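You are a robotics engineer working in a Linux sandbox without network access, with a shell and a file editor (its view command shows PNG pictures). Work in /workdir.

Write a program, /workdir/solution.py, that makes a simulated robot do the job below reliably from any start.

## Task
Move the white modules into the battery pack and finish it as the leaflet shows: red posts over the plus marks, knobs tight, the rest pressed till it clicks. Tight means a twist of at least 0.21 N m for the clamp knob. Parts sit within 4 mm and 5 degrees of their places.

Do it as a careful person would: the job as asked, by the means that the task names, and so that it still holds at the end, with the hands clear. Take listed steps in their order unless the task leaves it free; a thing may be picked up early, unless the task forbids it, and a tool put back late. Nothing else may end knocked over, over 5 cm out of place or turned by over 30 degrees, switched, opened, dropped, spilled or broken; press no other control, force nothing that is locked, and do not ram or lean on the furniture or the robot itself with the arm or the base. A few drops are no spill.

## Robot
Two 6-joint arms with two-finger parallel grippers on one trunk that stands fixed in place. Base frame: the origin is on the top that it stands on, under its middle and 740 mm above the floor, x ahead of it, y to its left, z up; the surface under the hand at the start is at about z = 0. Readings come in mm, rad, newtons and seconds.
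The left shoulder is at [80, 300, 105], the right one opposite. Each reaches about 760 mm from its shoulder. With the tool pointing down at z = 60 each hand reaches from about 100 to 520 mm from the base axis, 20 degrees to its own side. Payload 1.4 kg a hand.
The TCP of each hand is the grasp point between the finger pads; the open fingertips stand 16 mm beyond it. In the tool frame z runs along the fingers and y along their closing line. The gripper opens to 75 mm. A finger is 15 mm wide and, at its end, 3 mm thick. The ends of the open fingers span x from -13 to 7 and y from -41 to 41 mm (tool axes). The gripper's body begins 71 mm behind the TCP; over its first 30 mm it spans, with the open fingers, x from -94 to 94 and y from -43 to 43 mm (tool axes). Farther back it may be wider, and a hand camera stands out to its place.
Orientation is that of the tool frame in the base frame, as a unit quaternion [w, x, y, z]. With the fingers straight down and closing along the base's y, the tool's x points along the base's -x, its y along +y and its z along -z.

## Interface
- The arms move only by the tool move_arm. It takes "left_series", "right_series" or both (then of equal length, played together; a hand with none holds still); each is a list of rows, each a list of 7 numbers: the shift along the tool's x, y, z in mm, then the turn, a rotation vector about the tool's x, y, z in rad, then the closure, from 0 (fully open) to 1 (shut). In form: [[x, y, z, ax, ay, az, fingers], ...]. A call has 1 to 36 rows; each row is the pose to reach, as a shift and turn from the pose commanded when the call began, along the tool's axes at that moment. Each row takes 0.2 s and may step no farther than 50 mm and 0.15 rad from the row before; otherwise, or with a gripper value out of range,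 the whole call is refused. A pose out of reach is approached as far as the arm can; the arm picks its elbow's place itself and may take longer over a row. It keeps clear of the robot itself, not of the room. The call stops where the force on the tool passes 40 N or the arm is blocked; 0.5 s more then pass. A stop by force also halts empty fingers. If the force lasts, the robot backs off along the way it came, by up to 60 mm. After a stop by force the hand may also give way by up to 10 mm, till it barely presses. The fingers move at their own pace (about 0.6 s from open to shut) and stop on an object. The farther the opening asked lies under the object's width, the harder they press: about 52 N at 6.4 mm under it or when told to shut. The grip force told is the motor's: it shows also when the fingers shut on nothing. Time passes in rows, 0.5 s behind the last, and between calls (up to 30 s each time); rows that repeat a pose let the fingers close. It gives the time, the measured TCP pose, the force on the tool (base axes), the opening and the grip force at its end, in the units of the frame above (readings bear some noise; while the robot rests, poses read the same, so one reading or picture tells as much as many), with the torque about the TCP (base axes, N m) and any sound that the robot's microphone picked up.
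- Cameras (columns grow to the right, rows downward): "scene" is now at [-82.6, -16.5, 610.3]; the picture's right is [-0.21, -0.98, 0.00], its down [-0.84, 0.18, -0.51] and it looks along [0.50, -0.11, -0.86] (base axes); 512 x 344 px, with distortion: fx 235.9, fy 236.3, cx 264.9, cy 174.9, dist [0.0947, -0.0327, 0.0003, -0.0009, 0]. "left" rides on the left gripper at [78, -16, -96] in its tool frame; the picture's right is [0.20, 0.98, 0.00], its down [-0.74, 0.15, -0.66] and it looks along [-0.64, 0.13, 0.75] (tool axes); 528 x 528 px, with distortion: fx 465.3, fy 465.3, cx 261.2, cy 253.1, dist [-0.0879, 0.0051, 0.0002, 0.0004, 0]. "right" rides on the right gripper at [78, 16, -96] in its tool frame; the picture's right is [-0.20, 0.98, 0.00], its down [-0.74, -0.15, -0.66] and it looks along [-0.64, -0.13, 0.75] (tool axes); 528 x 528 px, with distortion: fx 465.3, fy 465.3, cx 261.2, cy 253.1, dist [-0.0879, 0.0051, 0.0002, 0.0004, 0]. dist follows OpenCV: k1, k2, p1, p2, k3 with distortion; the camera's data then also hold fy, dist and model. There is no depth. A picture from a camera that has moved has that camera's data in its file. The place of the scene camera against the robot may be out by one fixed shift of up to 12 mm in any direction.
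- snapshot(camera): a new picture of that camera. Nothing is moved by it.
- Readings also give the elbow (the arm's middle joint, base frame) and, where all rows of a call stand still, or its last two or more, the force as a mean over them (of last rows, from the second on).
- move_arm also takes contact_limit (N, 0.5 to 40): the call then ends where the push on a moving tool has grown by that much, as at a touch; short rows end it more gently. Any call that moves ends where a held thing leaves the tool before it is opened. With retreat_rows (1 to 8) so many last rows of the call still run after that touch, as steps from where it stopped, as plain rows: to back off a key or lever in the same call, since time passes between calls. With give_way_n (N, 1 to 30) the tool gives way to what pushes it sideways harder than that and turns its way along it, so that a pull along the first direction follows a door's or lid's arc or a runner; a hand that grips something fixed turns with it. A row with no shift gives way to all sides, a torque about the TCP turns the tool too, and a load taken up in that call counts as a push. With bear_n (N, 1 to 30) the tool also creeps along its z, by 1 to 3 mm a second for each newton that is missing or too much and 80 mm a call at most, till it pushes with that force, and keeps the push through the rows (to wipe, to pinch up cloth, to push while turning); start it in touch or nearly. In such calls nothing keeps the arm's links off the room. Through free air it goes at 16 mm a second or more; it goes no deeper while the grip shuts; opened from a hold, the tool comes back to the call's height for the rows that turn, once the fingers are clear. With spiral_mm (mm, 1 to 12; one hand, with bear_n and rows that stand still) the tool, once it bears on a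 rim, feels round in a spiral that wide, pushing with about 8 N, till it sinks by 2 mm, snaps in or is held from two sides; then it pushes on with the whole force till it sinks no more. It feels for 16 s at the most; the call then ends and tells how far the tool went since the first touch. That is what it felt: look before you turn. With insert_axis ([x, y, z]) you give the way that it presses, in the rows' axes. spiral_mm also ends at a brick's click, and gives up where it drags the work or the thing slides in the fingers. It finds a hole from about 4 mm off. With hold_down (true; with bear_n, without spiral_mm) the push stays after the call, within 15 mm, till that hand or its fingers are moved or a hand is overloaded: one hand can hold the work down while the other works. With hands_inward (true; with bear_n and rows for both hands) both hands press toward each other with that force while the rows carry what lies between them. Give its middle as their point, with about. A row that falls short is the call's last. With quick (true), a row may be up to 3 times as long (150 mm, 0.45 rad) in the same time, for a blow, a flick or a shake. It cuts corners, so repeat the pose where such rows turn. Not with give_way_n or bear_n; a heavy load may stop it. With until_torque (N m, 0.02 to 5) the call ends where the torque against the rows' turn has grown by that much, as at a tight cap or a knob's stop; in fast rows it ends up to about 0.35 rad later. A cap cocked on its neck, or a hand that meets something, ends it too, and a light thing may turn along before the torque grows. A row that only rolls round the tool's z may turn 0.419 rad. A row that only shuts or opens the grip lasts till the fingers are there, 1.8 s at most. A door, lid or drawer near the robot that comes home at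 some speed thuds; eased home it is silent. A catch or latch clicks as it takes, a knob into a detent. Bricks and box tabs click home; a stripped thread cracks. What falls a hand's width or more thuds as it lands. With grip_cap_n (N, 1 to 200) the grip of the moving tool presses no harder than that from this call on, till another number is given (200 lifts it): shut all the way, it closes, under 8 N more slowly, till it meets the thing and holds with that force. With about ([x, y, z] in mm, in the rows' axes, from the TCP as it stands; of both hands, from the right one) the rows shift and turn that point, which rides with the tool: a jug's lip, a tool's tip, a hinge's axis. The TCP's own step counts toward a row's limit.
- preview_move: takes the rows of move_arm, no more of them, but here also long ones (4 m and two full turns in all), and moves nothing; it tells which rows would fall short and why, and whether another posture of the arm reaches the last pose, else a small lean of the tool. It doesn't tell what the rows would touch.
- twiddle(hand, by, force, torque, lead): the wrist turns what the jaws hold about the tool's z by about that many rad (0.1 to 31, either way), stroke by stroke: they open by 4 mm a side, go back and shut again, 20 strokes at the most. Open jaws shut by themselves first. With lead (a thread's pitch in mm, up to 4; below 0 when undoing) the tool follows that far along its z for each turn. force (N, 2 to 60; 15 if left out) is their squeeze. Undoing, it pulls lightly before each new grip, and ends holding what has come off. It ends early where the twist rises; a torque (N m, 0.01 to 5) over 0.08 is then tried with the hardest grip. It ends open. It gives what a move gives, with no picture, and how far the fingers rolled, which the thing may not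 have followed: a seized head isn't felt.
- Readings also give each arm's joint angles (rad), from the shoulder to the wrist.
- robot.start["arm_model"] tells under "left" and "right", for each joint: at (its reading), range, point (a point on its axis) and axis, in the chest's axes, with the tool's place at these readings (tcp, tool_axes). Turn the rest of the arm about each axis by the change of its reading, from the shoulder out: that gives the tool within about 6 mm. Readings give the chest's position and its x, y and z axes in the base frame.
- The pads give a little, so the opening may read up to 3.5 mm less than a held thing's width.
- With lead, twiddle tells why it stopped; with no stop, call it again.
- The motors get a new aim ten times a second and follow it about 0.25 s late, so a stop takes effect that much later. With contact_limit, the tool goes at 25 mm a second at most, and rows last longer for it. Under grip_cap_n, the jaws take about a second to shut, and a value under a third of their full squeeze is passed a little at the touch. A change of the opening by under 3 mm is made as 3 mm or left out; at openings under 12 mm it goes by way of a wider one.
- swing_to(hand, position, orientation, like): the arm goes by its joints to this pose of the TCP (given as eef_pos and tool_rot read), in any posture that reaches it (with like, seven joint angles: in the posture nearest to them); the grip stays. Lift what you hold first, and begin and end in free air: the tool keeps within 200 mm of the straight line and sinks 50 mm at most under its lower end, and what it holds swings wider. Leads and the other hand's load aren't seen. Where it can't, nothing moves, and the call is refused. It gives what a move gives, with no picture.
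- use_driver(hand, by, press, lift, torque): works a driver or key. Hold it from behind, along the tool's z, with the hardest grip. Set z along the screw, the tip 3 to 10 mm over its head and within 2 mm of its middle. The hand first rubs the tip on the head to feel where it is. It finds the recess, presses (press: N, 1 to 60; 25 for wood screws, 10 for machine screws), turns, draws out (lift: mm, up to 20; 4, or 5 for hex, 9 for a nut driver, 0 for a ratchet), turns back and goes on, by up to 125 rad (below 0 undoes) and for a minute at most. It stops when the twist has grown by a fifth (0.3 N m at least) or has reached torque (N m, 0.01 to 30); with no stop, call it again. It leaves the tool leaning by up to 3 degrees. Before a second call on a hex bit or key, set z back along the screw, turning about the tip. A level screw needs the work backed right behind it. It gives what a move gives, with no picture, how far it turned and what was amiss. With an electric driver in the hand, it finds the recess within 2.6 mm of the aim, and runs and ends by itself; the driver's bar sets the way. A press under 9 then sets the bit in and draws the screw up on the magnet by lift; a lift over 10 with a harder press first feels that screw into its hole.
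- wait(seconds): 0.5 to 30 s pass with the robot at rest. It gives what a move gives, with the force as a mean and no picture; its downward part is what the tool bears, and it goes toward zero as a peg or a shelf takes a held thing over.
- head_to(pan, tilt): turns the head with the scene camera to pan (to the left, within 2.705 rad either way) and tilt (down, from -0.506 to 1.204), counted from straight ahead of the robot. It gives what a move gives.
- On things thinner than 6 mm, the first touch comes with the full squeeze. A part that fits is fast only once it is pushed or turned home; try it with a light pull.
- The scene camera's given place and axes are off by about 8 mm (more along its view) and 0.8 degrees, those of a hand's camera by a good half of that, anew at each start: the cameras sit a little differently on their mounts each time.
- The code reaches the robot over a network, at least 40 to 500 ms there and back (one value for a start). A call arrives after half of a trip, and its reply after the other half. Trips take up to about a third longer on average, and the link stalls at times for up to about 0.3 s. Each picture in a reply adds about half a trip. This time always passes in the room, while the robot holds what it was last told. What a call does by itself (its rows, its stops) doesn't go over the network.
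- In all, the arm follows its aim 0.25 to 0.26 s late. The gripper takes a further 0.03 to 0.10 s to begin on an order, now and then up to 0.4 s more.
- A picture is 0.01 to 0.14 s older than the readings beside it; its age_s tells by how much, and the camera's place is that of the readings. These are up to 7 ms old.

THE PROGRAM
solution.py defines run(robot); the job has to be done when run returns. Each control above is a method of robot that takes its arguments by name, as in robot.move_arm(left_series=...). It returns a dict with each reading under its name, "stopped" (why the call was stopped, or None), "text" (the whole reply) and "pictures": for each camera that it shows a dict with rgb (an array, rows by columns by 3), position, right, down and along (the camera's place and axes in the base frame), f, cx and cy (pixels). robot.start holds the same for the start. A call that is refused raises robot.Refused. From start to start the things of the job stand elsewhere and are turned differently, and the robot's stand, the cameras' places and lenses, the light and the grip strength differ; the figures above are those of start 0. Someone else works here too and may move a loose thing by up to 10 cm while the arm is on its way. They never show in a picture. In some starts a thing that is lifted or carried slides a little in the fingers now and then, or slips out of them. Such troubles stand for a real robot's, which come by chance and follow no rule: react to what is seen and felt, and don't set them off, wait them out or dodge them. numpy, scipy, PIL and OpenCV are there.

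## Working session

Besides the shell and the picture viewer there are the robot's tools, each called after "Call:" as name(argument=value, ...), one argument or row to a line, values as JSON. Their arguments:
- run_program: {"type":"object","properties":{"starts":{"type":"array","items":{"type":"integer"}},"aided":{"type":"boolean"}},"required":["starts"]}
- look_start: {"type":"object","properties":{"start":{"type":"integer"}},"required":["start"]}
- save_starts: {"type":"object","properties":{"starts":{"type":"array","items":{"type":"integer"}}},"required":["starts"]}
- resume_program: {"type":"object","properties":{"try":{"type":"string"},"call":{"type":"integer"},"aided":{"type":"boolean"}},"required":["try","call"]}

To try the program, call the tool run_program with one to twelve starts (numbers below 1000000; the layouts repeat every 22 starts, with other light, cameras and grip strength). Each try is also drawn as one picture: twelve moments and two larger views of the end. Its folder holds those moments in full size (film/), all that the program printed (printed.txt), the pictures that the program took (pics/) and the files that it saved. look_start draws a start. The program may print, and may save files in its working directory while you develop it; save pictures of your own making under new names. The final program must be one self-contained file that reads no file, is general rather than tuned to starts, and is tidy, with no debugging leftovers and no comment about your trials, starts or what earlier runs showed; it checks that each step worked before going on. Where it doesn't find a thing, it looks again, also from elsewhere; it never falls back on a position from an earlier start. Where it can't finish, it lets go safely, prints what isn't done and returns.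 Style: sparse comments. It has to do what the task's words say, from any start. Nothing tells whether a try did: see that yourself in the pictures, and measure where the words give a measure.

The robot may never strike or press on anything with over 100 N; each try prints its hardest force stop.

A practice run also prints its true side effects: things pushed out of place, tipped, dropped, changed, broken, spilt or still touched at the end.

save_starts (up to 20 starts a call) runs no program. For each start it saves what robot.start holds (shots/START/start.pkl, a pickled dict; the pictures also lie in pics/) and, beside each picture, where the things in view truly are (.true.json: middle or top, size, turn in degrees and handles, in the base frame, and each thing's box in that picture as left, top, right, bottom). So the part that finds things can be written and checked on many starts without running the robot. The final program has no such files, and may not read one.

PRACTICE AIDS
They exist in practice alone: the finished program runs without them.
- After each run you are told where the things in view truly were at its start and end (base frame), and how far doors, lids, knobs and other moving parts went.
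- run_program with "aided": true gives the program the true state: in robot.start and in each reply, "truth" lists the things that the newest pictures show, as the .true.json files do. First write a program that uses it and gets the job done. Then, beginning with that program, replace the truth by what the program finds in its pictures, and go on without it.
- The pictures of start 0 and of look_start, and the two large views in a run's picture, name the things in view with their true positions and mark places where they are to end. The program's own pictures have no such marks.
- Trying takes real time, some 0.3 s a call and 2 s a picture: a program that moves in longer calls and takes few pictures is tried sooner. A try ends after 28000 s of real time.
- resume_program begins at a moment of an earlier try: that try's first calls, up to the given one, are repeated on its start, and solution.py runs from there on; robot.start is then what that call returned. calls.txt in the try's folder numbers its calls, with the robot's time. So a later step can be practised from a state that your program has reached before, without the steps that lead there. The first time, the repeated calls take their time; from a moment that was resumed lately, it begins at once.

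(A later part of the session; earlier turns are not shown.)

```bash
cd /workdir && cat src/b_shapes.py src/c_models.py
```

```text
# Shapes: unions of convex solids, each lofted through rings of corners.

# name: hue (deg), its half width, least and most saturation, least and most brightness (the table's is 1)
COLOURS = {
    "any": (0, 180, 0, 9, 0, 9),
    "table": (141, 10, 0.21, 0.46, 0.3, 1.7),
    "sky": (158, 8, 0.62, 2.5, 0.55, 2.0),
    "orange": (-41, 13, 0.55, 2.5, 0.4, 1.9),
    "red": (3, 10, 0.5, 2.5, 0.4, 1.6),
    "green": (-159, 17, 0.48, 2.5, 0.25, 1.4),
    "brass": (-78, 10, 0.38, 1.2, 0.45, 1.9),
    "copper": (-36, 14, 0.28, 1.0, 0.35, 1.9),
    "white": (0, 180, 0, 0.09, 0.65, 3.0),
    "paper": (0, 180, 0, 0.17, 0.9, 3.0),
    "steel": (0, 180, 0, 0.08, 0.65, 3.0),
    "shiny": (0, 180, 0, 0.18, 0.25, 3.0),
    "dark": (0, 180, 0, 0.17, 0.0, 0.75),
}
COLOUR_NAMES = list(COLOURS)
ANY, TABLE = 0, 1
METALS = [COLOUR_NAMES.index(name) for name in ("brass", "copper")]
SHADE = np.array([{"dark": -1, "white": 1, "steel": 1}.get(name, 0) for name in COLOURS])


class Solid:
    def __init__(self, rings, colour, rims=True, ribs=True, edges=True, bulk=True):
        """rims, ribs: whether the creases along and across the rings show; bulk: whether things can run into it."""
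        rings = np.asarray(rings, float)
        m, n = rings.shape[:2]
        self.corners = rings.reshape(-1, 3)
        self.colour, self.bulk = COLOUR_NAMES.index(colour), bulk
        k = np.arange(n)
        nxt = (k + 1) % n
        sides = np.cross(rings[1:, nxt] - rings[:-1], rings[1:] - rings[:-1, nxt]).reshape(-1, 3)
        ends = [np.cross(r, r[nxt]).sum(0) for r in (rings[0], rings[-1])]
        normals = np.vstack([sides, ends])
        normals /= np.linalg.norm(normals, axis=1, keepdims=True)
        on = np.vstack([rings[:-1].reshape(-1, 3), rings[0, 0], rings[-1, 0]])
        normals *= np.sign(np.sum(normals * (on - self.corners.mean(0)), axis=1, keepdims=True))
        self.planes = np.column_stack([normals, np.sum(normals * on, axis=1)])
        low, top, rows = (m - 1) * n, (m - 1) * n + 1, []
        thin = np.linalg.norm(rings[-1, 0] - rings[0, 0]) < 0.2
        for j in range(m - 1 if thin else 0, m):
            rows += [(j * n + i, j * n + nxt[i], (j - 1) * n + i if j else low, j * n + i if j < m - 1 else top, rims)
                     for i in k]
        for j in range(0 if thin else m - 1):
            rows += [(j * n + i, (j + 1) * n + i, j * n + (i - 1) % n, j * n + i, ribs) for i in k]
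        self.wires = np.array(rows, int)[:, :2]
        self.edges = np.array(rows if edges else [], int).reshape(-1, 5)

    def moved(self, T):
        self.corners = apply(T, self.corners)
        normals = self.planes[:, :3] @ T[:3, :3].T
        self.planes = np.column_stack([normals, self.planes[:, 3] + normals @ T[:3, 3]])
        return self


def oblong(x0, x1, y0, y1, z, cut=0.0):
    if cut:
        return [(x0 + cut, y0, z), (x1 - cut, y0, z), (x1, y0 + cut, z), (x1, y1 - cut, z),
                (x1 - cut, y1, z), (x0 + cut, y1, z), (x0, y1 - cut, z), (x0, y0 + cut, z)]
    return [(x0, y0, z), (x1, y0, z), (x1, y1, z), (x0, y1, z)]


def box(x, y, hx, hy, z0, z1, colour, bevel=0.0, **kw):
    rings = [oblong(x - hx, x + hx, y - hy, y + hy, z) for z in (z0, z1 - bevel)]
    if bevel:
        rings.append(oblong(x - hx + bevel, x + hx - bevel, y - hy + bevel, y + hy - bevel, z1))
    return Solid(rings, colour, **kw)


def pillow(x, y, hx, hy, z0, z1, colour, radius, **kw):
    c = 0.586 * radius
    rings = [oblong(x - hx + i, x + hx - i, y - hy + i, y + hy - i, z, c - 0.586 * i)
             for z, i in ((z0, c), (z0 + c, 0), (z1 - c, 0), (z1, c))]
    return Solid(rings, colour, rims=False, ribs=False, **kw)


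def turned(x, y, profile, colour, n=16, **kw):
    a = np.arange(n) * 2 * math.pi / n
    grow = 1.0 if n < 12 else 2 / (1 + math.cos(math.pi / n))
    rings = [np.column_stack([x + grow * r * np.cos(a), y + grow * r * np.sin(a), z + 0 * a]) for r, z in profile]
    return Solid(rings, colour, **{"ribs": False, **kw})


def mark(x, y, hx, hy, z, colour):
    return box(x, y, hx, hy, z - 0.05, z + 0.05, colour, bulk=False)


def dot(x, y, r, z, colour):
    return turned(x, y, ((r, z - 0.05), (r, z + 0.05)), colour, bulk=False)


def socket(x, y, hx, hy, wall, z0, z1, colour, bevel=1.5):
    walls = []
    for s in (-1, 1):
        for outer, inner in (((x + s * hx, y, 0, hy), (-s * wall, 0)), ((x, y + s * hy, hx, 0), (0, -s * wall))):
            cx, cy, ax, ay = outer
            rings = []
            for z, part in ((z0, 1.0), (z1 - bevel, 1.0), (z1, 1 - bevel / wall)):
                xs = sorted((cx - ax, cx + ax + part * inner[0]))
                ys = sorted((cy - ay, cy + ay + part * inner[1]))
                rings.append(oblong(*xs, *ys, z))
            walls.append(Solid(rings, colour))
    return walls


class Shape:
    def __init__(self, solids):
        self.solids = solids
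        corner_at = np.cumsum([0] + [len(s.corners) for s in solids])
        face_at = np.cumsum([0] + [len(s.planes) for s in solids])
        self.corners = np.vstack([s.corners for s in solids])
        self.planes = np.vstack([s.planes for s in solids])
        self.solid_of_face = np.repeat(np.arange(len(solids)), np.diff(face_at))
        self.edges = np.vstack([s.edges + (c, c, f, f, 0) for s, c, f in zip(solids, corner_at, face_at)])
        self.colours = np.array([s.colour for s in solids])
        self.low, self.high = self.corners.min(0), self.corners.max(0)
        self.middle = (self.low + self.high) / 2
        self.radius = float(np.linalg.norm(self.corners - self.middle, axis=1).max())
        self.hull = self.corners[ConvexHull(self.corners).vertices]

    def cast(self, eye, rays):
        """For rays from eye (shape's frame): the inverse depth of the first hit, 0 for a miss, and its solid."""
        den = self.planes[:, 3] - self.planes[:, :3] @ eye
        den[np.abs(den) < 1e-3] = 1e-3
        slopes = (self.planes[:, :3] / den[:, None]).astype(np.float32)
        rays = rays.astype(np.float32)
        front = den < 0
        ids, first = np.unique(self.solid_of_face[front], return_index=True)
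        back = ~front & np.isin(self.solid_of_face, ids)
        if not len(ids):
            return np.zeros(len(rays)), np.zeros(len(rays), int)
        enter = np.minimum.reduceat(slopes[front] @ rays.T, first)
        leave = np.maximum.reduceat(slopes[back] @ rays.T, np.unique(self.solid_of_face[back], return_index=True)[1])
        enter[enter < np.maximum(leave, 0)] = 0
        best = enter.argmax(0)
        return enter[best, np.arange(len(rays))], ids[best]

    def body(self):
        """Points along the edges of the bulky solids, these solids' planes, and where each solid's planes begin."""
        solids, points = [s for s in self.solids if s.bulk], []
        for solid in solids:
            for a, b in solid.corners[solid.wires]:
                points.append(np.linspace(a, b, int(np.linalg.norm(b - a) / 7) + 2))
        points = np.vstack(points)
        points = points[np.unique(np.round(points / 1.5), axis=0, return_index=True)[1]]
        return points, np.vstack([s.planes for s in solids]), np.cumsum([0] + [len(s.planes) for s in solids[:-1]])

    def distance(self, P, most):
        """At most the distance from the nearest of these points; below 0 for one inside."""
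        P = P[np.all((P > self.low - most) & (P < self.high + most), axis=1)]
        if not len(P):
            return most
        _, planes, first = self.body
        return min(most, np.maximum.reduceat(planes[:, :3] @ P.T - planes[:, 3:], first).min())


def gap_between(a, A, b, B, most):
    if np.linalg.norm(apply(A, a.middle) - apply(B, b.middle)) > a.radius + b.radius + most:
        return most
    M = inv(A) @ B
    hull = apply(M, b.hull)
    if np.any(hull.min(0) > a.high + most) or np.any(hull.max(0) < a.low - most):
        return most
    return min(a.distance(apply(M, b.body[0]), most), b.distance(apply(inv(M), a.body[0]), most))


# The robot. A finger, in the tool's frame: height, least and greatest x, inner and outer face.

FINGER = ((16.0, -5.7, 6.0, 0.0, 2.9), (-11.4, -30.3, 6.2, 0.85, 7.7), (-52.0, -53.5, 6.3, 2.0, 24.5),
          (-71.0, -94.0, 8.0, 2.0, 25.0))
ARM_BOXES = ([(5, 46, 44, -105, 35)], [(0, 32, 38, -30, 295)], [(-25, 58, 40, -36, 110), (-55, 34, 34, 110, 278)],
             [(0, 38, 38, -30, 105)], [(0, 36, 36, -30, 30)], [(0, 36, 36, 0, 70)], [(0, 98, 66, -125, -66), (-20, 30, 42, -66, 16)])
LINKS, BERTHS = ([Shape([box(x, 0, hx + more, hy + more, z0 - more, z1 + more, "any", edges=False) for x, hx, hy, z0, z1 in boxes])
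                  for boxes in ARM_BOXES[:count]] for count, more in ((6, 0), (7, 20)))
TRUNK = Shape([turned(0, 0, ((58, 0), (58, 14)), "any", edges=False), box(0, 0, 36, 36, 0, 40, "any", edges=False),
               Solid([oblong(x - 26, x + 26, -26, 26, z) for x, z in ((0, 0), (-160, 560))], "any", edges=False)] +
              [box(60, y, 40, hy, 0, z, "any", edges=False) for y in (-300, 300) for hy, z in ((104, 5), (40, 60))])
CASING = Shape([box(-45, 0, 57, 54, -110, -65, "any"), box(35, 0, 30, 25, -135, -105, "any"),
                box(0, 0, 22, 40, -26, 2, "any").moved(pose((78, 0, -96), ry(-0.71)))])

# The room that the robot itself keeps clear: balls about the hand (centre, radius), and rods (ends, radius).
FINGER_BALLS = np.array([(3, 8, 12, 6), (-26, 9, -40, 16)], float)
HAND_BALLS = np.array([(x, s * y, z, r) for x, y, z, r in ((-9, 43, -52, 26), (-70, 42, -60, 28)) for s in (-1, 1)] +
                      [(-44, 0, -95, 38), (-45, 0, -135, 36), (-50, 0, -176, 43), (88, -19, -109, 17), (72, -14, -111, 18)], float)
FIXED_RODS = [((32, 0, 33), (-248, 0, 557), 23), ((0, 0, 0), (-160, 0, 560), 26), ((-14, 0, -39), (1, 0, 29), 51)] + \
    [((64, y - 83, 35), (64, y + 83, 35), 35) for y in (-300, 300)]
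SHOULDER_RODS = [((-3, 0, -7), (-3, 0, 37), 46), ((0, 0, 0), (0, 0, UPPER), 31)]
PARKED_RADIUS, WRIST_RADIUS = 60.0, 76.0


def finger_solids(gap):
    solids = []
    for s in (-1, 1):
        rings = [oblong(x0, x1, *sorted((s * (gap / 2 + i), s * (gap / 2 + o))), z) for z, x0, x1, i, o in FINGER]
        solids += [Solid(rings[k:k + 2], "dark", rims=False, ribs=False, edges=k < 2) for k in range(3)]
    return solids


@functools.lru_cache(32)
def fingers_shape(gap):
    return Shape(finger_solids(gap))


@functools.lru_cache(8)
def gripper_shape(gap):
    return Shape([box(-42, 0, 54, 75, -100, -63, "dark", edges=False)] + finger_solids(gap))


# The parts, upright, with the origin in the middle of the foot.

BAY, POST, STUD, FLOOR = 66.0, 43.0, 160.0, 10.0
BOTH = (-1, 1)


def ramp(x0, x1, y0, y1, z0, z1, bevel, inset, colour):
    rings = [oblong(x0, x1, y0, y1, z0), oblong(x0, x1, y0, y1, z1 - bevel),
             oblong(*(np.array([x0, x1, y0, y1]) + bevel * np.array(inset)), z1)]
    return Solid(rings, colour)


def chassis_solids():
    solids = [box(0, -24, 175.6, 89.5, FLOOR - 0.1, FLOOR, "steel"), box(0, -24, 175, 89, 0, FLOOR - 0.2, "any", edges=False)]
    for s in BOTH:
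        solids += [ramp(-146.0, 146.0, 58.5, 65.5, FLOOR, 27.5, 2.0, (0, 0, 1, 0), "dark"),
                   ramp(139.7, 146.8, -58.5, 58.5, FLOOR, 38.0, 2.0, (1, 0, 0, 0), "dark"),
                   turned(STUD, 0, ((6, FLOOR), (6, 67)), "shiny"), turned(STUD, 0, ((3, 67), (3, 83), (2, 84)), "shiny")]
        solids += [ramp(k * BAY - 7.25, k * BAY + 7.25, 48.4, 59.0, FLOOR, 28.0, 2.5, (1, -1, 1, 0), "dark") for k in range(-2, 3)]
        solids += [mark((k - 1.5) * BAY, 36, 11, 2.75, FLOOR, "dark" if k % 2 else "red") for k in range(4)]
        solids += [mark((k - 1.5) * BAY, 36, 2.75, 11, FLOOR, "red") for k in (0, 2)]
        if s < 0:
            for solid in solids[2:]:
                solid.moved(flat(0, 0, math.pi))
    return solids + socket(-75, -94, 25.55, 9.57, 5, FLOOR, 21.2, "dark") + socket(75, -94, 20.55, 12.55, 5, FLOOR, 21.2, "orange")


def module_solids():
    solids = [Solid([oblong(-25 + i, 25 - i, -58 + i, 58 - i, z, 0.8) for z, i in ((0, 1.5), (5, 0.3))], "dark", False, False),
              pillow(0, 0, 25, 58, 4.5, 57, "white", 1.5)]
    for s, colour in ((1, "red"), (-1, "dark")):
        solids += [mark(0, s * 43.3, 21, 11.2, 57, colour), turned(0, s * POST, ((9, 57), (9, 59.5)), colour, n=12),
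                   turned(0, s * POST, ((4, 59.5), (4, 70.3), (2.5, 72)), "copper", n=12, rims=False)]
    return solids


def spacer_solids(ribbed=True):
    ribs = [box(0, k * 11.2, 6.7, 2.46, 0, 55.2, "dark", bulk=k % 2 == 0) for k in range(-4, 5) if ribbed]
    return [box(0, 0, 4.55 if ribbed else 6.7, 47.2, 0, 55.2, "dark"), box(0, 0, 6.7, 11, 55.2, 82.1, "dark", 1.5)] + ribs


def frame_solids():
    return [solid for s in BOTH for solid in (box(0, s * 21, 144, 6, 0, 8, "brass"), box(s * 160, 0, 16, 27, 0, 8, "brass"),
                                              dot(s * STUD, 0, 4.1, 8, "any"))]


def knob_solids():
    return [turned(0, 0, ((7.5, 0), (7.5, 16)), "any"), turned(0, 0, ((15.1, 16), (15.1, 30)), "sky", n=10), dot(0, 0, 3.45, 30, "any")]


def link_solids():
    return [pillow(0, 0, 44, 9.9, 0, 18, "orange", 1.3)] + [dot(s * BAY / 2, 0, 6.1, 18, "dark") for s in BOTH]


def cap_solids(colour):
    return [turned(0, 0, ((10, 0), (10, 19), (8, 21)), colour)]


def monitor_solids():
    return [box(0, 0, 20, 4, 0, 11, "dark"), pillow(0, 0, 28.2, 10.9, 9.3, 49.2, "green", 2.2),
            mark(0, 31.2, 23, 8.2, 10.9, "shiny").moved(pose(R=rx(math.pi / 2)))]


def plug_solids():
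    return [box(0, 0, 15, 7, 0, 11, "dark"), pillow(0, 0, 21.05, 12.9, 9.4, 27.4, "orange", 2.2), box(0, 0, 12, 5.7, 27, 41, "orange"),
            pillow(0, 0, 24, 8.4, 39.5, 53.7, "orange", 3.5)]


def stand_solids():
    return [box(0, 0, 84.2, 26, 0, 4, "steel")] + socket(-44, 0, 26.5, 10.5, 5, 4, 16, "steel") + \
        socket(44, 0, 21.6, 13.5, 5, 4, 16, "steel")


def rack_solids():
    return [box(0, 0, 105, 40, 0, 6, "steel")] + [box(k * 44 + s * 9.9, 0, 1.7, 30, 6, 21.6, "shiny") for k in range(-2, 3) for s in BOTH]


def rest_solids():
    return [box(s * 100, 0, 6, 36, 0, 14, "steel") for s in BOTH] + [box(0, 0, 100, 8, 0, 4, "steel")]


def leaflet_solids():
    return [Solid([oblong(-218, 218, -2, 170, 0), oblong(-218, 218, 105, 170, 280)], "any", edges=False)]


def lying(shape, R):
    """The pose in which a shape, turned by R, rests on the table with its middle over the origin."""
    middle = R @ shape.middle
    return pose((-middle[0], -middle[1], -(shape.corners @ R[2]).min()), R)


class Grasp:
    """A pose of the tool in a part's frame. With a skew, the fingers come at entry and turn the part as they shut."""

    def __init__(self, T, width, cost=0.0, skew=0.0, axis=(0, 0, 1), overlap=25.0):
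        self.T, self.width, self.cost = T, width, cost
        pads = pose(apply(T, (0, 0, 10)))
        self.entry = pads @ pose(R=rot(skew * np.array(axis))) @ inv(pads) @ T
        self.span = width / math.cos(skew) + overlap * abs(math.tan(skew))


def pinches(point, across, width, leans, toward=(0, 0, -1), cost=0.0):
    """Grasps that close along across, with the ends of the pads on point, coming in along toward, leant by these degrees."""
    grasps = []
    for y in (unit(across), -unit(across)):
        for lean in leans:
            z = rot(y * lean * DEG) @ toward
            grasps.append(Grasp(pose(point - 10 * z, np.column_stack([np.cross(y, z), y, z])), width, cost))
    return grasps


def fan(most, step):
    return np.arange(-most, most + step / 2, step)


def all_round(z, width, count, first, leans):
    turns = (first + np.arange(count) / count) * math.pi
    return [g for a in turns for g in pinches((0, 0, z), (math.cos(a), math.sin(a), 0), width, leans)]


X, Y, Z = np.eye(3)


def frame_grasps():
    """Those near the middle, from which the camera sees a hole, cost least."""
    grasps = [g for x in fan(66, 22) for a in fan(32, 8) for g in pinches((x, 0, 7.3 + abs(a) / 12), Y, 54, [a], cost=abs(x) / 45)]
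    for grasp in grasps:
        holes = apply(inv(grasp.T), [(s * STUD, 0, 8) for s in BOTH]) - (78, 0, -96)
        grasp.cost += 2.5 * (np.min(holes[:, 0] / holes[:, 2]) < -1.65)
    return grasps


def steep(points, across, width, least, most, toward=(0, 0, -1)):
    leans = np.outer(BOTH, np.arange(least, most + 1, 7)).ravel()
    return [g for point in points for g in pinches(point, across, width, leans, toward, 0.5)]


class Kind:
    def __init__(self, name, solids, count, colour, anchor, period, rests=((0, 0),), mass=0.0, grasps=(), makeshifts=(),
                 falls=(), rightings=()):
        """colour, anchor: a patch by which it is spotted; period: of its symmetry about z; rests: its turns about x and y;
        makeshifts: grasps that only serve to bring it to a better place; falls, rightings: rests and grasps once it has fallen over."""
        self.name, self.shape, self.count, self.mass = name, Shape(solids), count, mass
        self.colour, self.anchor, self.period = colour, np.array(anchor, float), period * DEG
        self.rests, self.falls = ([lying(self.shape, rx(a * DEG) @ ry(b * DEG)) for a, b in group] for group in (rests, falls))
        self.grasps, self.makeshifts, self.rightings = (
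            [g for g in group if gap_between(fingers_shape(round(g.width) + 2), g.T, self.shape, np.eye(4), 1) > -0.4]
            for group in (grasps, makeshifts, rightings))


CHASSIS = Kind("chassis", chassis_solids(), 1, "orange", (75, -94, 20), 360)
MODULE = Kind("module", module_solids(), 4, "red", (0, 43, 57), 360, mass=0.42, grasps=pinches((0, 0, 41), X, 50, fan(50, 10)),
              makeshifts=[g for y in fan(40, 20) for g in pinches((0, y, 43), X, 50, fan(60, 10), cost=abs(y) / 30)])
SPACER = Kind("cooling spacer", spacer_solids(), 5, "dark", (0, 0, 50), 180, mass=0.04,
              grasps=pinches((0, 0, 70), X, 13.4, fan(40, 10)), makeshifts=steep([(0, 0, 70)], X, 13.4, 50, 60),
              falls=((0, 90),), rightings=steep([(3 * s, 0, 70) for s in BOTH], Y, 22, 34, 104))
FRAME = Kind("clamp frame", frame_solids(), 1, "brass", (0, 0, 8), 180, mass=0.15, grasps=frame_grasps())
KNOB = Kind("clamp knob", knob_solids(), 2, "sky", (0, 0, 26), 36, mass=0.02, grasps=all_round(26, 28.7, 5, 0.1, fan(36, 12)),
            makeshifts=all_round(25, 28.7, 5, 0.1, (-54, -45, 45, 54)),
            falls=((0, 90), (0, 65), (0, 180)), rightings=steep([(0, 0, 23)], Y, 28.7, 41, 174))
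LINK = Kind("busbar link", link_solids(), 3, "orange", (0, 0, 14), 180, mass=0.04, grasps=pinches((0, 0, 15), Y, 19.8, fan(40, 10)),
            makeshifts=[g for x in fan(32, 16) for g in pinches((x, 0, 14), Y, 19.8, fan(50, 10), cost=abs(x) / 40)],
            falls=((90, 0), (0, 90)),
            rightings=steep([(0, 2, 9)], Z, 18, 0, 56, -Y) + steep([(0, 0, 13)], Y, 19.8, 45, 60))
CAP_GRASPS = dict(mass=0.01, grasps=all_round(16, 20, 6, 0, fan(36, 12)), makeshifts=all_round(15, 20, 6, 0, (-52, -44, 44, 52)),
                  falls=((0, 90),), rightings=steep([(2 * s, 0, 14) for s in BOTH], Y, 20, 41, 104))
RED_CAP = Kind("red cap", cap_solids("red"), 1, "red", (0, 0, 14), 1, **CAP_GRASPS)
BLACK_CAP = Kind("black cap", cap_solids("dark"), 1, "dark", (0, 0, 12), 1, **CAP_GRASPS)
MONITOR = Kind("cell monitor", monitor_solids(), 1, "green", (0, 0, 30), 360, ((-90, 0), (90, 0), (0, 0)), mass=0.04,
               grasps=pinches((0, 0, 32), X, 56.4, fan(120, 6)) +
               [g for x in fan(16, 16) for g in pinches((x, 0, 41), Y, 21.8, fan(48, 8), cost=abs(x) / 12)],
               makeshifts=[g for z in (20, 41) for g in pinches((0, -4, z), X, 56.4, fan(50, 10), Y, 0.5)] +
               [g for x in fan(12, 12) for g in pinches((x, -1, 24.6), Z, 49.2, fan(50, 10), Y, 1.0)],
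               falls=((0, 90), (0, -90), (0, 180)),
               rightings=steep([(0, 0, 33)], Y, 21.8, 34, 174) + steep([(0, 0, 32)], X, 56.4, 126, 160))
PLUG = Kind("service plug", plug_solids(), 1, "orange", (0, 0, 30), 180, ((-90, 0), (0, 0)), mass=0.04,
            grasps=pinches((0, 0, 20), X, 42.1, fan(120, 6)) + pinches((0, 0, 46.5), X, 47.5, fan(120, 6), cost=1.5) +
            pinches((0, 0, 46.5), Y, 16.8, fan(50, 10)), makeshifts=pinches((0, -2, 26.8), Z, 53.7, fan(50, 10), Y, 1.0),
            falls=((0, 85), (0, 180)),
            rightings=steep([(0, 0, 21)], Y, 25.8, 34, 174) + steep([(0, 0, 20)], X, 42.1, 126, 160))
STAND = Kind("plug stand", stand_solids(), 1, "steel", (0, 0, 4), 360)
RACK = Kind("spacer rack", rack_solids(), 1, "steel", (0, 0, 6), 180)
SLOTS = [pose((k * 44, 0, 6)) for k in range(-2, 3)]
FULL_RACK = Kind("full rack", rack_solids() + [s.moved(T) for T in SLOTS for s in spacer_solids(False)], 1, "dark", (0, 0, 45), 180)
REST = Kind("frame rest", rest_solids(), 1, "steel", (0, 0, 6), 180)
LEAFLET = Kind("leaflet", leaflet_solids(), 1, "white", (0, 0, 0), 360)
KINDS = (CHASSIS, FRAME, MODULE, LINK, PLUG, MONITOR, STAND, KNOB, RED_CAP, FULL_RACK, RACK, SPACER, REST, BLACK_CAP, LEAFLET)
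```

```bash
cd /workdir && cat src/d_view.py; cat ed.py; cat pv.py; cat rp.py; cat exp3.py
```

```text
# Pictures, and the edges that a shape shows in them.

TABLE_RGB = np.array([94.0, 125.0, 155.0])


def lookup(img, uv):
    uv = np.asarray(uv, np.float32)
    grid = uv.reshape(-1, 2)
    pad = -len(grid) % 256
    grid = np.vstack([grid, np.zeros((pad + 256 * (not len(grid)), 2), np.float32)]).reshape(-1, 256, 2)
    out = cv2.remap(img, grid, None, cv2.INTER_LINEAR, borderMode=cv2.BORDER_REPLICATE)
    return out.reshape(-1, *img.shape[2:])[:uv.size // 2].reshape(*uv.shape[:-1], *img.shape[2:])


def table_colour(rgb):
    """The median colour of the blue top and the share of the picture that it fills."""
    c = rgb[::4, ::4].reshape(-1, 3).astype(float) + 10
    u, v = np.log(c[:, 0] / c[:, 1]), np.log(c[:, 2] / c[:, 1])
    blue = (v - u > 0.3) & (u > -0.75) & (u < -0.08) & (v > 0.05) & (c[:, 1] > 55)
    return (np.median(c[blue], axis=0) - 10, blue.mean()) if blue.sum() > 50 else (TABLE_RGB, 0.0)


class View:
    def __init__(self, picture, table=None):
        rgb = np.ascontiguousarray(picture["rgb"], np.uint8)
        self.h, self.w = rgb.shape[:2]
        self.f = np.array([picture["f"], picture.get("fy", picture["f"])], float)
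        self.c = np.array([picture["cx"], picture["cy"]], float)
        self.K = np.array([[self.f[0], 0, self.c[0]], [0, self.f[1], self.c[1]], [0, 0, 1]])
        dist = np.asarray(picture.get("dist", np.zeros(5)), float)
        mx, my = cv2.initUndistortRectifyMap(self.K, dist, None, self.K, (self.w, self.h), cv2.CV_32FC1)
        self.valid = ((mx > 1) & (my > 1) & (mx < self.w - 2) & (my < self.h - 2)).astype(np.float32)
        self.valid[[0, 1, -2, -1]] = self.valid[:, [0, 1, -2, -1]] = 0
        gain = (TABLE_RGB / (table_colour(rgb)[0] if table is None else table)).astype(np.float32)
        self.rgb = cv2.remap(rgb.astype(np.float32), mx, my, cv2.INTER_CUBIC, borderMode=cv2.BORDER_REPLICATE) * gain
        c = np.maximum(cv2.GaussianBlur(self.rgb, (0, 0), 0.6), 0) + 10
        u, v = np.log(c[..., 0] / c[..., 1]), np.log(c[..., 2] / c[..., 1])
        burnt = cv2.remap(rgb.min(2), mx, my, cv2.INTER_LINEAR) > 235
        self.glare = 0.7 * (cv2.remap(rgb[..., :2].min(2), mx, my, cv2.INTER_LINEAR) > 225).astype(np.float32)
        self.hue, self.sat = np.degrees(np.arctan2(v, u)), np.where(burnt, 0, np.hypot(u, v))
        self.light = np.log(c.mean(2) / (TABLE_RGB.mean() + 10))
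        axes = np.column_stack([picture["right"], picture["down"], picture["along"]])
        left, _, right = np.linalg.svd(axes)
        self.told = pose(picture["position"], left @ right)
        self.maps = {}

    def like(self, colour):
        """How well each pixel fits a colour, from 0 to 1."""
        colour = COLOUR_NAMES[colour] if not isinstance(colour, str) else colour
        if colour not in self.maps:
            hue, spread, s0, s1, l0, l1 = COLOURS[colour]
            s1 = s1 + 0.5 * np.clip(0.7 - np.exp(self.light), 0, 0.25) * (colour == "dark")
            off = np.maximum(np.abs((self.hue - hue + 180) % 360 - 180) - spread, 0) / 7
            pale = np.maximum(np.maximum(s0 - self.sat, self.sat - s1), 0) / (0.035 + 0.15 * s0)
            dim = np.maximum(np.maximum(math.log(l0 + 0.01) - self.light, self.light - math.log(l1)), 0) / 0.18
            self.maps[colour] = np.exp(-0.5 * (off ** 2 + pale ** 2 + dim ** 2)).astype(np.float32)
        return self.maps[colour]

    def likes(self, colours, uv):
        out = np.ones(uv.shape[:-1], np.float32)
        for c in np.unique(colours):
            if c != ANY:
                out[colours == c] = lookup(np.maximum(self.like(c), self.glare) if c in METALS else self.like(c), uv[colours == c])
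        return out

    def project(self, P):
        return P[..., :2] / np.maximum(P[..., 2:], 1.0) * self.f + self.c

    def rays(self, uv):
        uv = np.asarray(uv, float)
        return np.concatenate([(uv - self.c) / self.f, np.ones(uv.shape[:-1] + (1,))], -1)

    def on_level(self, camera, uv, z):
        d = self.rays(uv) @ camera[:3, :3].T
        return camera[:3, 3] + d * ((z - camera[2, 3]) / np.minimum(d[..., 2:], -0.02))


def cast(rays, camera, scene):
    """Inverse depth, colour and index of what rays (camera's frame) hit in scene, a list of (shape, pose)."""
    near = np.maximum(-(rays @ camera[2, :3]) / max(camera[2, 3], 1.0), 0)
    colour = np.where(near > 1 / 1100, TABLE, ANY)
    which = np.full(len(rays), -1)
    lengths = np.linalg.norm(rays, axis=1)
    for k, (shape, T) in enumerate(scene):
        M = inv(T) @ camera
        to = (shape.middle - M[:3, 3]) @ M[:3, :3]
        gap = to @ to - shape.radius ** 2
        rows = np.flatnonzero(rays @ to > math.sqrt(gap) * lengths) if gap > 0 else np.arange(len(rays))
        if len(rows):
            w, solid = shape.cast(M[:3, 3], rays[rows] @ M[:3, :3].T)
            hit = w > near[rows]
            rows = rows[hit]
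            near[rows], colour[rows], which[rows] = w[hit], shape.colours[solid[hit]], k
    return near, colour, which


class Edges:
    """Points on the edges that scene[index] shows, with their normals in the picture and the colours beside them."""

    def __init__(self, view, camera, scene, index, step=4.0, most=700, border=0):
        shape, T = scene[index]
        M = inv(camera) @ T
        front = shape.planes[:, :3] @ inv(M)[:3, 3] > shape.planes[:, 3]
        a, b, f1, f2, crease = shape.edges.T
        P = apply(M, shape.corners)
        ids = np.flatnonzero(((front[f1] != front[f2]) | (front[f1] & (crease > 0))) & (np.maximum(P[a, 2], P[b, 2]) > 30))
        A, B = P[a[ids]], P[b[ids]]
        za, zb = np.maximum(A[:, 2], 30), np.maximum(B[:, 2], 30)
        t0, t1 = (za - A[:, 2]) / (zb - A[:, 2] + 1e-9), 1 - (zb - B[:, 2]) / (za - B[:, 2] + 1e-9)
        count = np.linalg.norm(view.project(A + t1[:, None] * (B - A)) - view.project(A + t0[:, None] * (B - A)), axis=1) / step
        count = np.where(count > 0.35, np.clip(np.round(count), 1, 400), 0).astype(int)
        k = np.repeat(np.arange(len(ids)), count)
        s = (np.arange(count.sum()) - (np.cumsum(count) - count)[k] + 0.5) / count[k]
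        edge, t = ids[k], t0[k] + (t1 - t0)[k] * s * za[k] / (s * za[k] + (1 - s) * zb[k])
        along = P[b[edge]] - P[a[edge]]
        Q = P[a[edge]] + t[:, None] * along
        uv = view.project(Q)
        d = view.project(Q + 1e-3 * along) - uv
        normal = np.column_stack([-d[:, 1], d[:, 0]]) / (np.linalg.norm(d, axis=1, keepdims=True) + 1e-12)
        keep = (Q[:, 2] > 30) & (uv.min(1) > -border) & (uv[:, 0] < view.w + border) & (uv[:, 1] < view.h + border)
        keep = np.flatnonzero(keep if border else keep & (lookup(view.valid, uv) > 0.99))
        edge, t, Q, uv, normal = edge[keep], t[keep], Q[keep], uv[keep], normal[keep]

        reach = np.array([0, -0.7, 0.7, -2.2, 2.2])[:, None, None]
        near, colour, which = (v.reshape(5, -1) for v in cast(view.rays(uv + reach * normal).reshape(-1, 3), camera, scene))
        own = 1 / Q[:, 2]
        kink = np.abs(near[1] + near[2] - 2 * own) * view.f[0] / (0.7 * own)
        keep = (near[0] < 1 / (Q[:, 2] - 0.3)) & ((which[1] == index) | (which[2] == index))
        keep &= (near[3:].max(0) < 1 / (Q[:, 2] - 4)) | np.all((which[3:] == index) | (near[3:] < own), axis=0)
        keep &= (colour[1] != colour[2]) | (kink > 0.5)
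        keep &= (colour[3] != colour[4]) | (colour[1] == colour[2])
        keep &= (colour[1] == colour[3]) & (colour[2] == colour[4])
        keep = np.flatnonzero(keep)
        self.thinned = max(1.0, len(keep) / most)
        keep = keep[(np.arange(min(most, len(keep))) * self.thinned).astype(int)]
        self.edge, self.t, self.uv, self.normal = edge[keep], t[keep], uv[keep], normal[keep]
        self.points = apply(inv(M), Q[keep])
        self.left, self.right = colour[3, keep], colour[4, keep]
        self.telling = self.left != self.right
        self.length = step * self.thinned

    def __len__(self):
        return len(self.t)

    def search(self, view, reach, keep=3):
        """The likeliest places of each edge along its normal, and how well they fit."""
        s = np.arange(-reach - 3, reach + 3.1, 0.5)
        line = self.uv[:, None] + s[None, :, None] * self.normal[:, None]
        aside = 1.2 * self.normal[:, None, ::-1] * (1, -1)
        rgb = (lookup(view.rgb, line) + lookup(view.rgb, line + aside) + lookup(view.rgb, line - aside)) / 3
        grad = np.linalg.norm(rgb[:, 7:-1 - 2] + rgb[:, 6:-2 - 2] - rgb[:, 4:-4 - 2] - rgb[:, 3:-5 - 2], axis=2) / 3
        line, s = line[:, 5:-5], s[6:-6]
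        level = rgb[:, 6:-6].mean(2)
        before, here, after = grad[:, :-2], grad[:, 1:-1], grad[:, 2:]
        line = line[:, 1:-1]
        off = 2.5 * self.normal[:, None]
        score = (view.likes(self.left, line - off) + 0.02) * (view.likes(self.right, line + off) + 0.02)
        rising = np.sign(rgb[:, 8:-4].sum(2) - rgb[:, 4:-8].sum(2))
        score[rising * (SHADE[self.right] - SHADE[self.left])[:, None] == -2] = 0
        floor = (2.5 + 0.04 * level) ** 2
        score = score * here ** 2 / (here ** 2 + floor * np.where(self.telling, 4, 1)[:, None])
        score *= (here >= before) & (here > after) & (lookup(view.valid, line) > 0.99)
        place = s + 0.25 * np.clip((after - before) / np.maximum(2 * here - before - after, 1e-6), -1, 1)
        best = np.argsort(-score, axis=1)[:, :keep]
        self.found, self.score = np.take_along_axis(place, best, 1), np.take_along_axis(score, best, 1)
        self.score[~self.telling] *= 0.5
        return self

    def errors(self, view, M, sigma):
        """The points in the camera's frame at pose M, how far each lies off its found edge, and its weight."""
        Q = apply(M, self.points)
        r = self.found - np.sum((view.project(Q) - self.uv) * self.normal, axis=1)[:, None]
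        w = self.score * np.exp(-0.5 * (r / sigma) ** 2)
        total = w.sum(1)
        return Q, (w * r).sum(1) / (total + 1e-9), total / (total + 0.15)

    def jacobian(self, view, Q, about=0.0):
        """Derivatives of the errors by a shift and a turn of the points, in the camera's frame."""
        g = self.normal * view.f / Q[:, 2:]
        g = np.column_stack([g, -np.sum(g * Q[:, :2], axis=1) / Q[:, 2]])
        return np.hstack([g, np.cross(Q - about, g)])

    def agreement(self, view, uv, gap=2.5):
        """How well the colours beside the edges fit if these stand at uv (edges by guesses by 2), for each guess."""
        k = self.telling
        off = gap * self.normal[k][:, None]
        fit = view.likes(self.left[k], uv[k] - off) * view.likes(self.right[k], uv[k] + off)
        swapped = view.likes(self.left[k], uv[k] + off) * view.likes(self.right[k], uv[k] - off)
        inside = lookup(view.valid, uv[k])
        return ((fit - 0.7 * swapped * fit) * inside).sum(0) / (0.5 * inside.sum(0) + 0.5 * k.sum() + 1e-6)
import glob
class F:
    def __init__(s,key): s.p=glob.glob('/workdir/src/%s*.py'%key)[0];s.s=open(s.p).read()
    def rep(s,a,b,n=1):
        assert s.s.count(a)>=1,('missing',a)
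        assert n==0 or s.s.count(a)==n,('count',s.s.count(a),a)
        s.s=s.s.replace(a,b);return s.save()
    def between(s,a,b,new):
        i=s.s.index(a);j=s.s.index(b,i) if b else len(s.s);s.s=s.s[:i]+new+s.s[j:];return s.save()
    def save(s): open(s.p,'w').write(s.s);return s
import sys,cv2,numpy as np,os,glob
# pv.py RUNDIR-suffix a b [cols scale]
d='runs/'+sys.argv[1];a,b=int(sys.argv[2]),int(sys.argv[3])
cols=int(sys.argv[4]) if len(sys.argv)>4 else 3;scale=float(sys.argv[5]) if len(sys.argv)>5 else 0.8
P=sorted(glob.glob(d+'/pics/*.png'),key=lambda p:int(os.path.basename(p).split('_')[0]))
C=[int(l.split()[0]) for l in open(d+'/calls.txt') if 'snapshot' in l]
n=min(len(P),len(C));name=dict(zip(P[-n:],C[-n:]));P=[p for p in P if a<=name.get(p,-1)<=b]
ims=[]
for f in P:
    im=cv2.imread(f)
    if im.shape[0]==im.shape[1]: im=im[::-1,::-1].copy()
    im=(255*(im/255)**0.8).astype(np.uint8)
    im=cv2.resize(im,None,fx=scale,fy=scale,interpolation=cv2.INTER_CUBIC if scale>1 else cv2.INTER_AREA)
    cv2.putText(im,'%d %s'%(name[f],os.path.basename(f)[:-4]),(3,14),0,0.5,(0,255,255),1)
    ims.append(im)
H=max(i.shape[0] for i in ims);W=max(i.shape[1] for i in ims)
ims=[cv2.copyMakeBorder(i,0,H-i.shape[0],0,W-i.shape[1],cv2.BORDER_CONSTANT) for i in ims]
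while len(ims)%cols: ims.append(np.zeros_like(ims[0]))
cv2.imwrite('v/m.png',np.vstack([np.hstack(ims[i:i+cols]) for i in range(0,len(ims),cols)]))
# rp.py RUN ck upto [calls to draw]: replays logged replies through the present code
import sys
exec(open('devw.py').read())
class Done(BaseException): pass
class Replay:
    class Refused(Exception): pass
    def __init__(s,d,n,upto):
        s.d=d;s.calls=pickle.load(open(d+'/log.pkl','rb'))[1];s.upto=upto
        C=[l.split() for l in open(d+'/calls.txt') if l.split()[0].isdigit()]
        s.base=int(C[-1][0])-len(s.calls);s.n=n
        P=sorted(glob.glob(d+'/pics/*.png'),key=lambda p:int(os.path.basename(p).split('_')[0]))
        S=[s.base+i+1 for i,c in enumerate(s.calls) if c[0]=='snapshot'];s.pics=dict(zip(S,P[-len(S):]))
    def __getattr__(s,name):
        if name.startswith('__'): raise AttributeError(name)
        def f(**kw):
            s.hook(s.n)
            if s.n>=s.upto: raise Done()
            c=s.calls[s.n-s.base];s.n+=1
            if c[0]!=name: print('DIVERGED at',s.n,c[0],name);raise Done()
            r=dict(c[2])
            if name=='snapshot': r['pictures']={c[1]['camera']:loadpic(s.pics[s.n])};s.last=(s.n,c[1]['camera'])
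            return r
        return f
def replay(run,ck,upto,draw=(),each=None,scale=1.2):
    d='runs/'+run;R=Replay(d,ck,upto);R.last=(0,None);job=load(d+'/ck_%d.pkl'%ck,R);ims=[]
    take=job.eyes.view_of
    def view_of(eye,p): R.view=take(eye,p);return R.view
    job.eyes.view_of=view_of
    def hook(n):
        if each: each(n,job,R)
        if R.last[0]==n and n in draw:
            im=overlay(job.world,R.last[1],R.view,scale);cv2.putText(im,str(n),(3,14),0,0.5,(0,255,255),1);ims.append(im)
    R.hook=hook
    globals()['dbg']=lambda *a:print(R.n,*a)
    try: job.work()
    except Done: pass
    if ims: tile(ims,min(len(ims),2 if scale>1 else 3))
    return job
if sys.argv[0]=='rp.py':
    def each(n,job,R):
        c=R.calls[n-R.base-1];hand=next((h for h in HANDS if h+'_series' in c[1]),None)
        if hand: T=job.world.tool(hand);print(n,hand,len(c[1][hand+'_series']),'tool',T[:3,3],'z',T[:3,2]*10,'F',c[2][hand+'_contact_force'],'gap',c[2][hand+'_finger_gap'],'q',job.world.arms[hand].q/DEG)
        else: print(n,c[0])
    job=replay(sys.argv[1],int(sys.argv[2]),int(sys.argv[3]),[int(a) for a in sys.argv[4:]],each)
rng=np.random.default_rng(2)
job.lift_clear();job.park('right');job.park('left')
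L,Rr=job.arms['left'],job.arms['right']
job.go('left',np.array([0.6,0.1,1.3,1.3,0,0.]))
def probe(tag):
    r0=robot.wait(seconds=0.5)['left_eef_pos']
    rows=[[0,-30,-20,0,0,0,0],[0,-60,-40,0,0,0,0],[0,-30,-20,0,0,0,0],[0,-10,-7,0,0,0,0],[0,0,0,0,0,0,0],[0,0,0,0,0,0,0]]
    r=robot.move_arm(left_series=rows);print(tag,r0,r['left_eef_pos'])
probe('first');probe('nothing')
Rr.anchor();probe('swing other');probe('nothing')
r=robot.move_arm(right_series=[[0,0,-10*k,0,0,0.05*k,0] for k in range(1,5)],contact_limit=0.5,until_torque=0.02);print(r['stopped']);probe('stop other');probe('nothing')
robot.head_to(pan=0.3,tilt=1.0);probe('head')
L.read(robot.wait(seconds=0.5));Rr.read(robot.wait(seconds=0.5));L.anchor();Rr.anchor()
job.parked.clear();job.park('left');job.park('right')
hand='right';arm=Rr
job.go(hand,np.array([0.6,-0.2,1.5,1.3,0,0.]))
C=arm.command;out=[]
def row(T,c):
    D=inv(C)@T;return [*D[:3,3].tolist(),*rotvec(D[:3,:3]).tolist(),c]
n=0;q0=ik(hand,C)[0]
while n<260:
    centre=np.array([60,300,0.]);a=rng.uniform(-1.3,0.3);d=np.array([math.cos(a),math.sin(a),0]);z=rng.uniform(18,130)
    b=math.atan2(600,100)
    R=rot(np.append(rng.normal(size=2)*0.5,0))@down(b+rng.uniform(-1.9,1.9))
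    if R[2,2]>-0.45: continue
    rs=np.arange(400,20,-7.)
    Ts=np.array([pose(centre+d*r+(0,0,z),R) for r in rs]);qs,ms=ik(hand,Ts)
    def near(q):
        fr=chain(hand,q);return min(np.linalg.norm(F[:2,3]-centre[:2]) for F in fr[3:])
    k=next((k for k in range(len(rs)) if ms[k]>0.08 and near(qs[k])<260),None)
    if k is None or near(qs[k])<200: continue
    last=k
    while last<min(k+27,len(rs)-1) and ms[last+1]>0.05: last+=1
    if last-k<8 or near(qs[last])>150 or (berth(hand,Ts[k:k+8],qs[k:k+8],50)<15).any(): continue
    up=job.planner.raised(hand,qs[k],200)
    path=[q0+s*(up-q0) for s in (0.25,0.5,0.75,1)]+[(up+qs[k])/2]+list(qs[k:last+1])
    c=float(rng.choice([0,0.35,0.7]))
    try: r=robot.robot.preview_move(right_series=[row(fk(hand,x),c) for x in path])
    except robot.Refused as e: print(e);continue
    out.append((np.array(path),c,r['text']));n+=1
pickle.dump((L.posture.q,out),open('probe.pkl','wb'))
```

```bash
cd /workdir && ls runs | tail -30; ls runs/029_start22 | grep -v '^ck_'; grep -v '^[0-9]* ---' runs/029_start22/dbg.txt | tail -30; cat shots/0/pics/*scene*.true.json 2>/dev/null | head -c 1500
```

```text
019_start17
020_start17
021_start17
022_start17
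023_start17
024_start17
025_start0
025_start10
025_start3
025_start6
026_start22
026_start23
026_start24
026_start26
026_start27
026_start30
026_start33
026_start34
026_start36
026_start38
026_start41
028_start27
028_start39
029_start22
029_start24
029_start3
029_start36
030_start0
031_start41
x027_start39
calls.txt
dbg.txt
film
film.png
lags.pkl
log.pkl
pics
printed.txt
solution.py
1387 search ['service plug'] [430. 360.   0.]
1389 search ['service plug'] [440. 650.   0.]
1391 search ['service plug'] [240. 640.   0.]
1394 search ['service plug'] [-150. -500.    0.]
1397 search ['service plug'] [570. 620.   0.]
1399 search ['service plug'] [120. 600.   0.]
1401 search ['service plug'] [340. 720.   0.]
1404 search ['service plug'] [-110. -420.    0.]
1407 search ['service plug'] [350. 600.   0.]
1410 search ['service plug'] [-110. -590.    0.]
1414 search ['service plug'] [-100. -180.    0.]
1424 search ['service plug'] [ -40. -880.    0.]
1427 search ['service plug'] [650. 600.   0.]
1429 search ['service plug'] [440. 730.   0.]
1431 search ['service plug'] [230. 710.   0.]
1433 search ['service plug'] [490. 590.   0.]
1437 search ['service plug'] [-70. 170.   0.]
1441 search ['service plug'] [390. 340.   0.]
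1444 search ['service plug'] [ 210. -870.    0.]
1446 search ['service plug'] [-90. -90.   0.]
1449 search ['service plug'] [200. 580.   0.]
1452 search ['service plug'] [  60. -870.    0.]
1455 search ['service plug'] [ 50. 590.   0.]
1457 search ['service plug'] [520. 690.   0.]
1460 search ['service plug'] [ 410. -870.    0.]
1464 search ['service plug'] [ -90. -360.    0.]
1468 search ['service plug'] [ -90. -660.    0.]
1470 search ['service plug'] [ -90. -510.    0.]
1474 search ['service plug'] [-80.  90.   0.]
1474 TROUBLE no service plug was found within reach
{"time_s": 0.0, "things": [{"name": "pack chassis", "centre": [293.0, -150.0, 42.0], "size": [352.0, 180.0, 84.0], "yaw": 95.0, "tilt": 0, "foot_top_z": [0.0, 84.0], "box": [216, 128, 343, 202]}, {"name": "pack module", "centre": [167.0, 98.0, 36.0], "size": [50.0, 116.0, 72.0], "yaw": -110.0, "tilt": 0, "foot_top_z": [0.0, 72.0], "box": [179, 187, 215, 238]}, {"name": "pack module", "centre": [284.0, 208.0, 36.0], "size": [50.0, 116.0, 72.0], "yaw": -100.0, "tilt": 0, "foot_top_z": [0.0, 72.0], "box": [136, 159, 171, 205]}, {"name": "pack module", "centre": [427.0, 112.0, 36.0], "size": [50.0, 116.0, 72.0], "yaw": -103.0, "tilt": 0, "foot_top_z": [0.0, 72.0], "box": [173, 117, 201, 158]}, {"name": "pack module", "centre": [636.0, 200.0, 36.0], "size": [50.0, 116.0, 72.0], "yaw": -49.0, "tilt": 0, "foot_top_z": [0.0, 72.0], "box": [138, 78, 178, 113]}, {"name": "cooling spacer", "centre": [449.0, -369.0, 47.0], "size": [13.0, 95.0, 81.0], "yaw": -94.0, "tilt": 0, "foot_top_z": [6.0, 87.0], "box": [322, 92, 338, 125]}, {"name": "cooling spacer", "centre": [446.0, -413.0, 47.0], "size": [13.0, 95.0, 81.0], "yaw": -94.0, "tilt": 0, "foot_top_z": [6.0, 87.0], "box": [335, 91, 351, 123]}, {"name": "cooling spacer",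 "centre": [443.0, -457.0, 47.0], "size": [13.0, 95.0, 81.0], "yaw": -94.0, "tilt": 0, "foot_top_z": [6.0, 87.0], "box": [348, 90, 365, 121]}, {"name": "cooling spacer", "centre": [441.0, -501.0, 47.0], "size": [13.0, 95.0, 81.0], "yaw": -94.0, "tilt": 0, "foot_top_z": [
```

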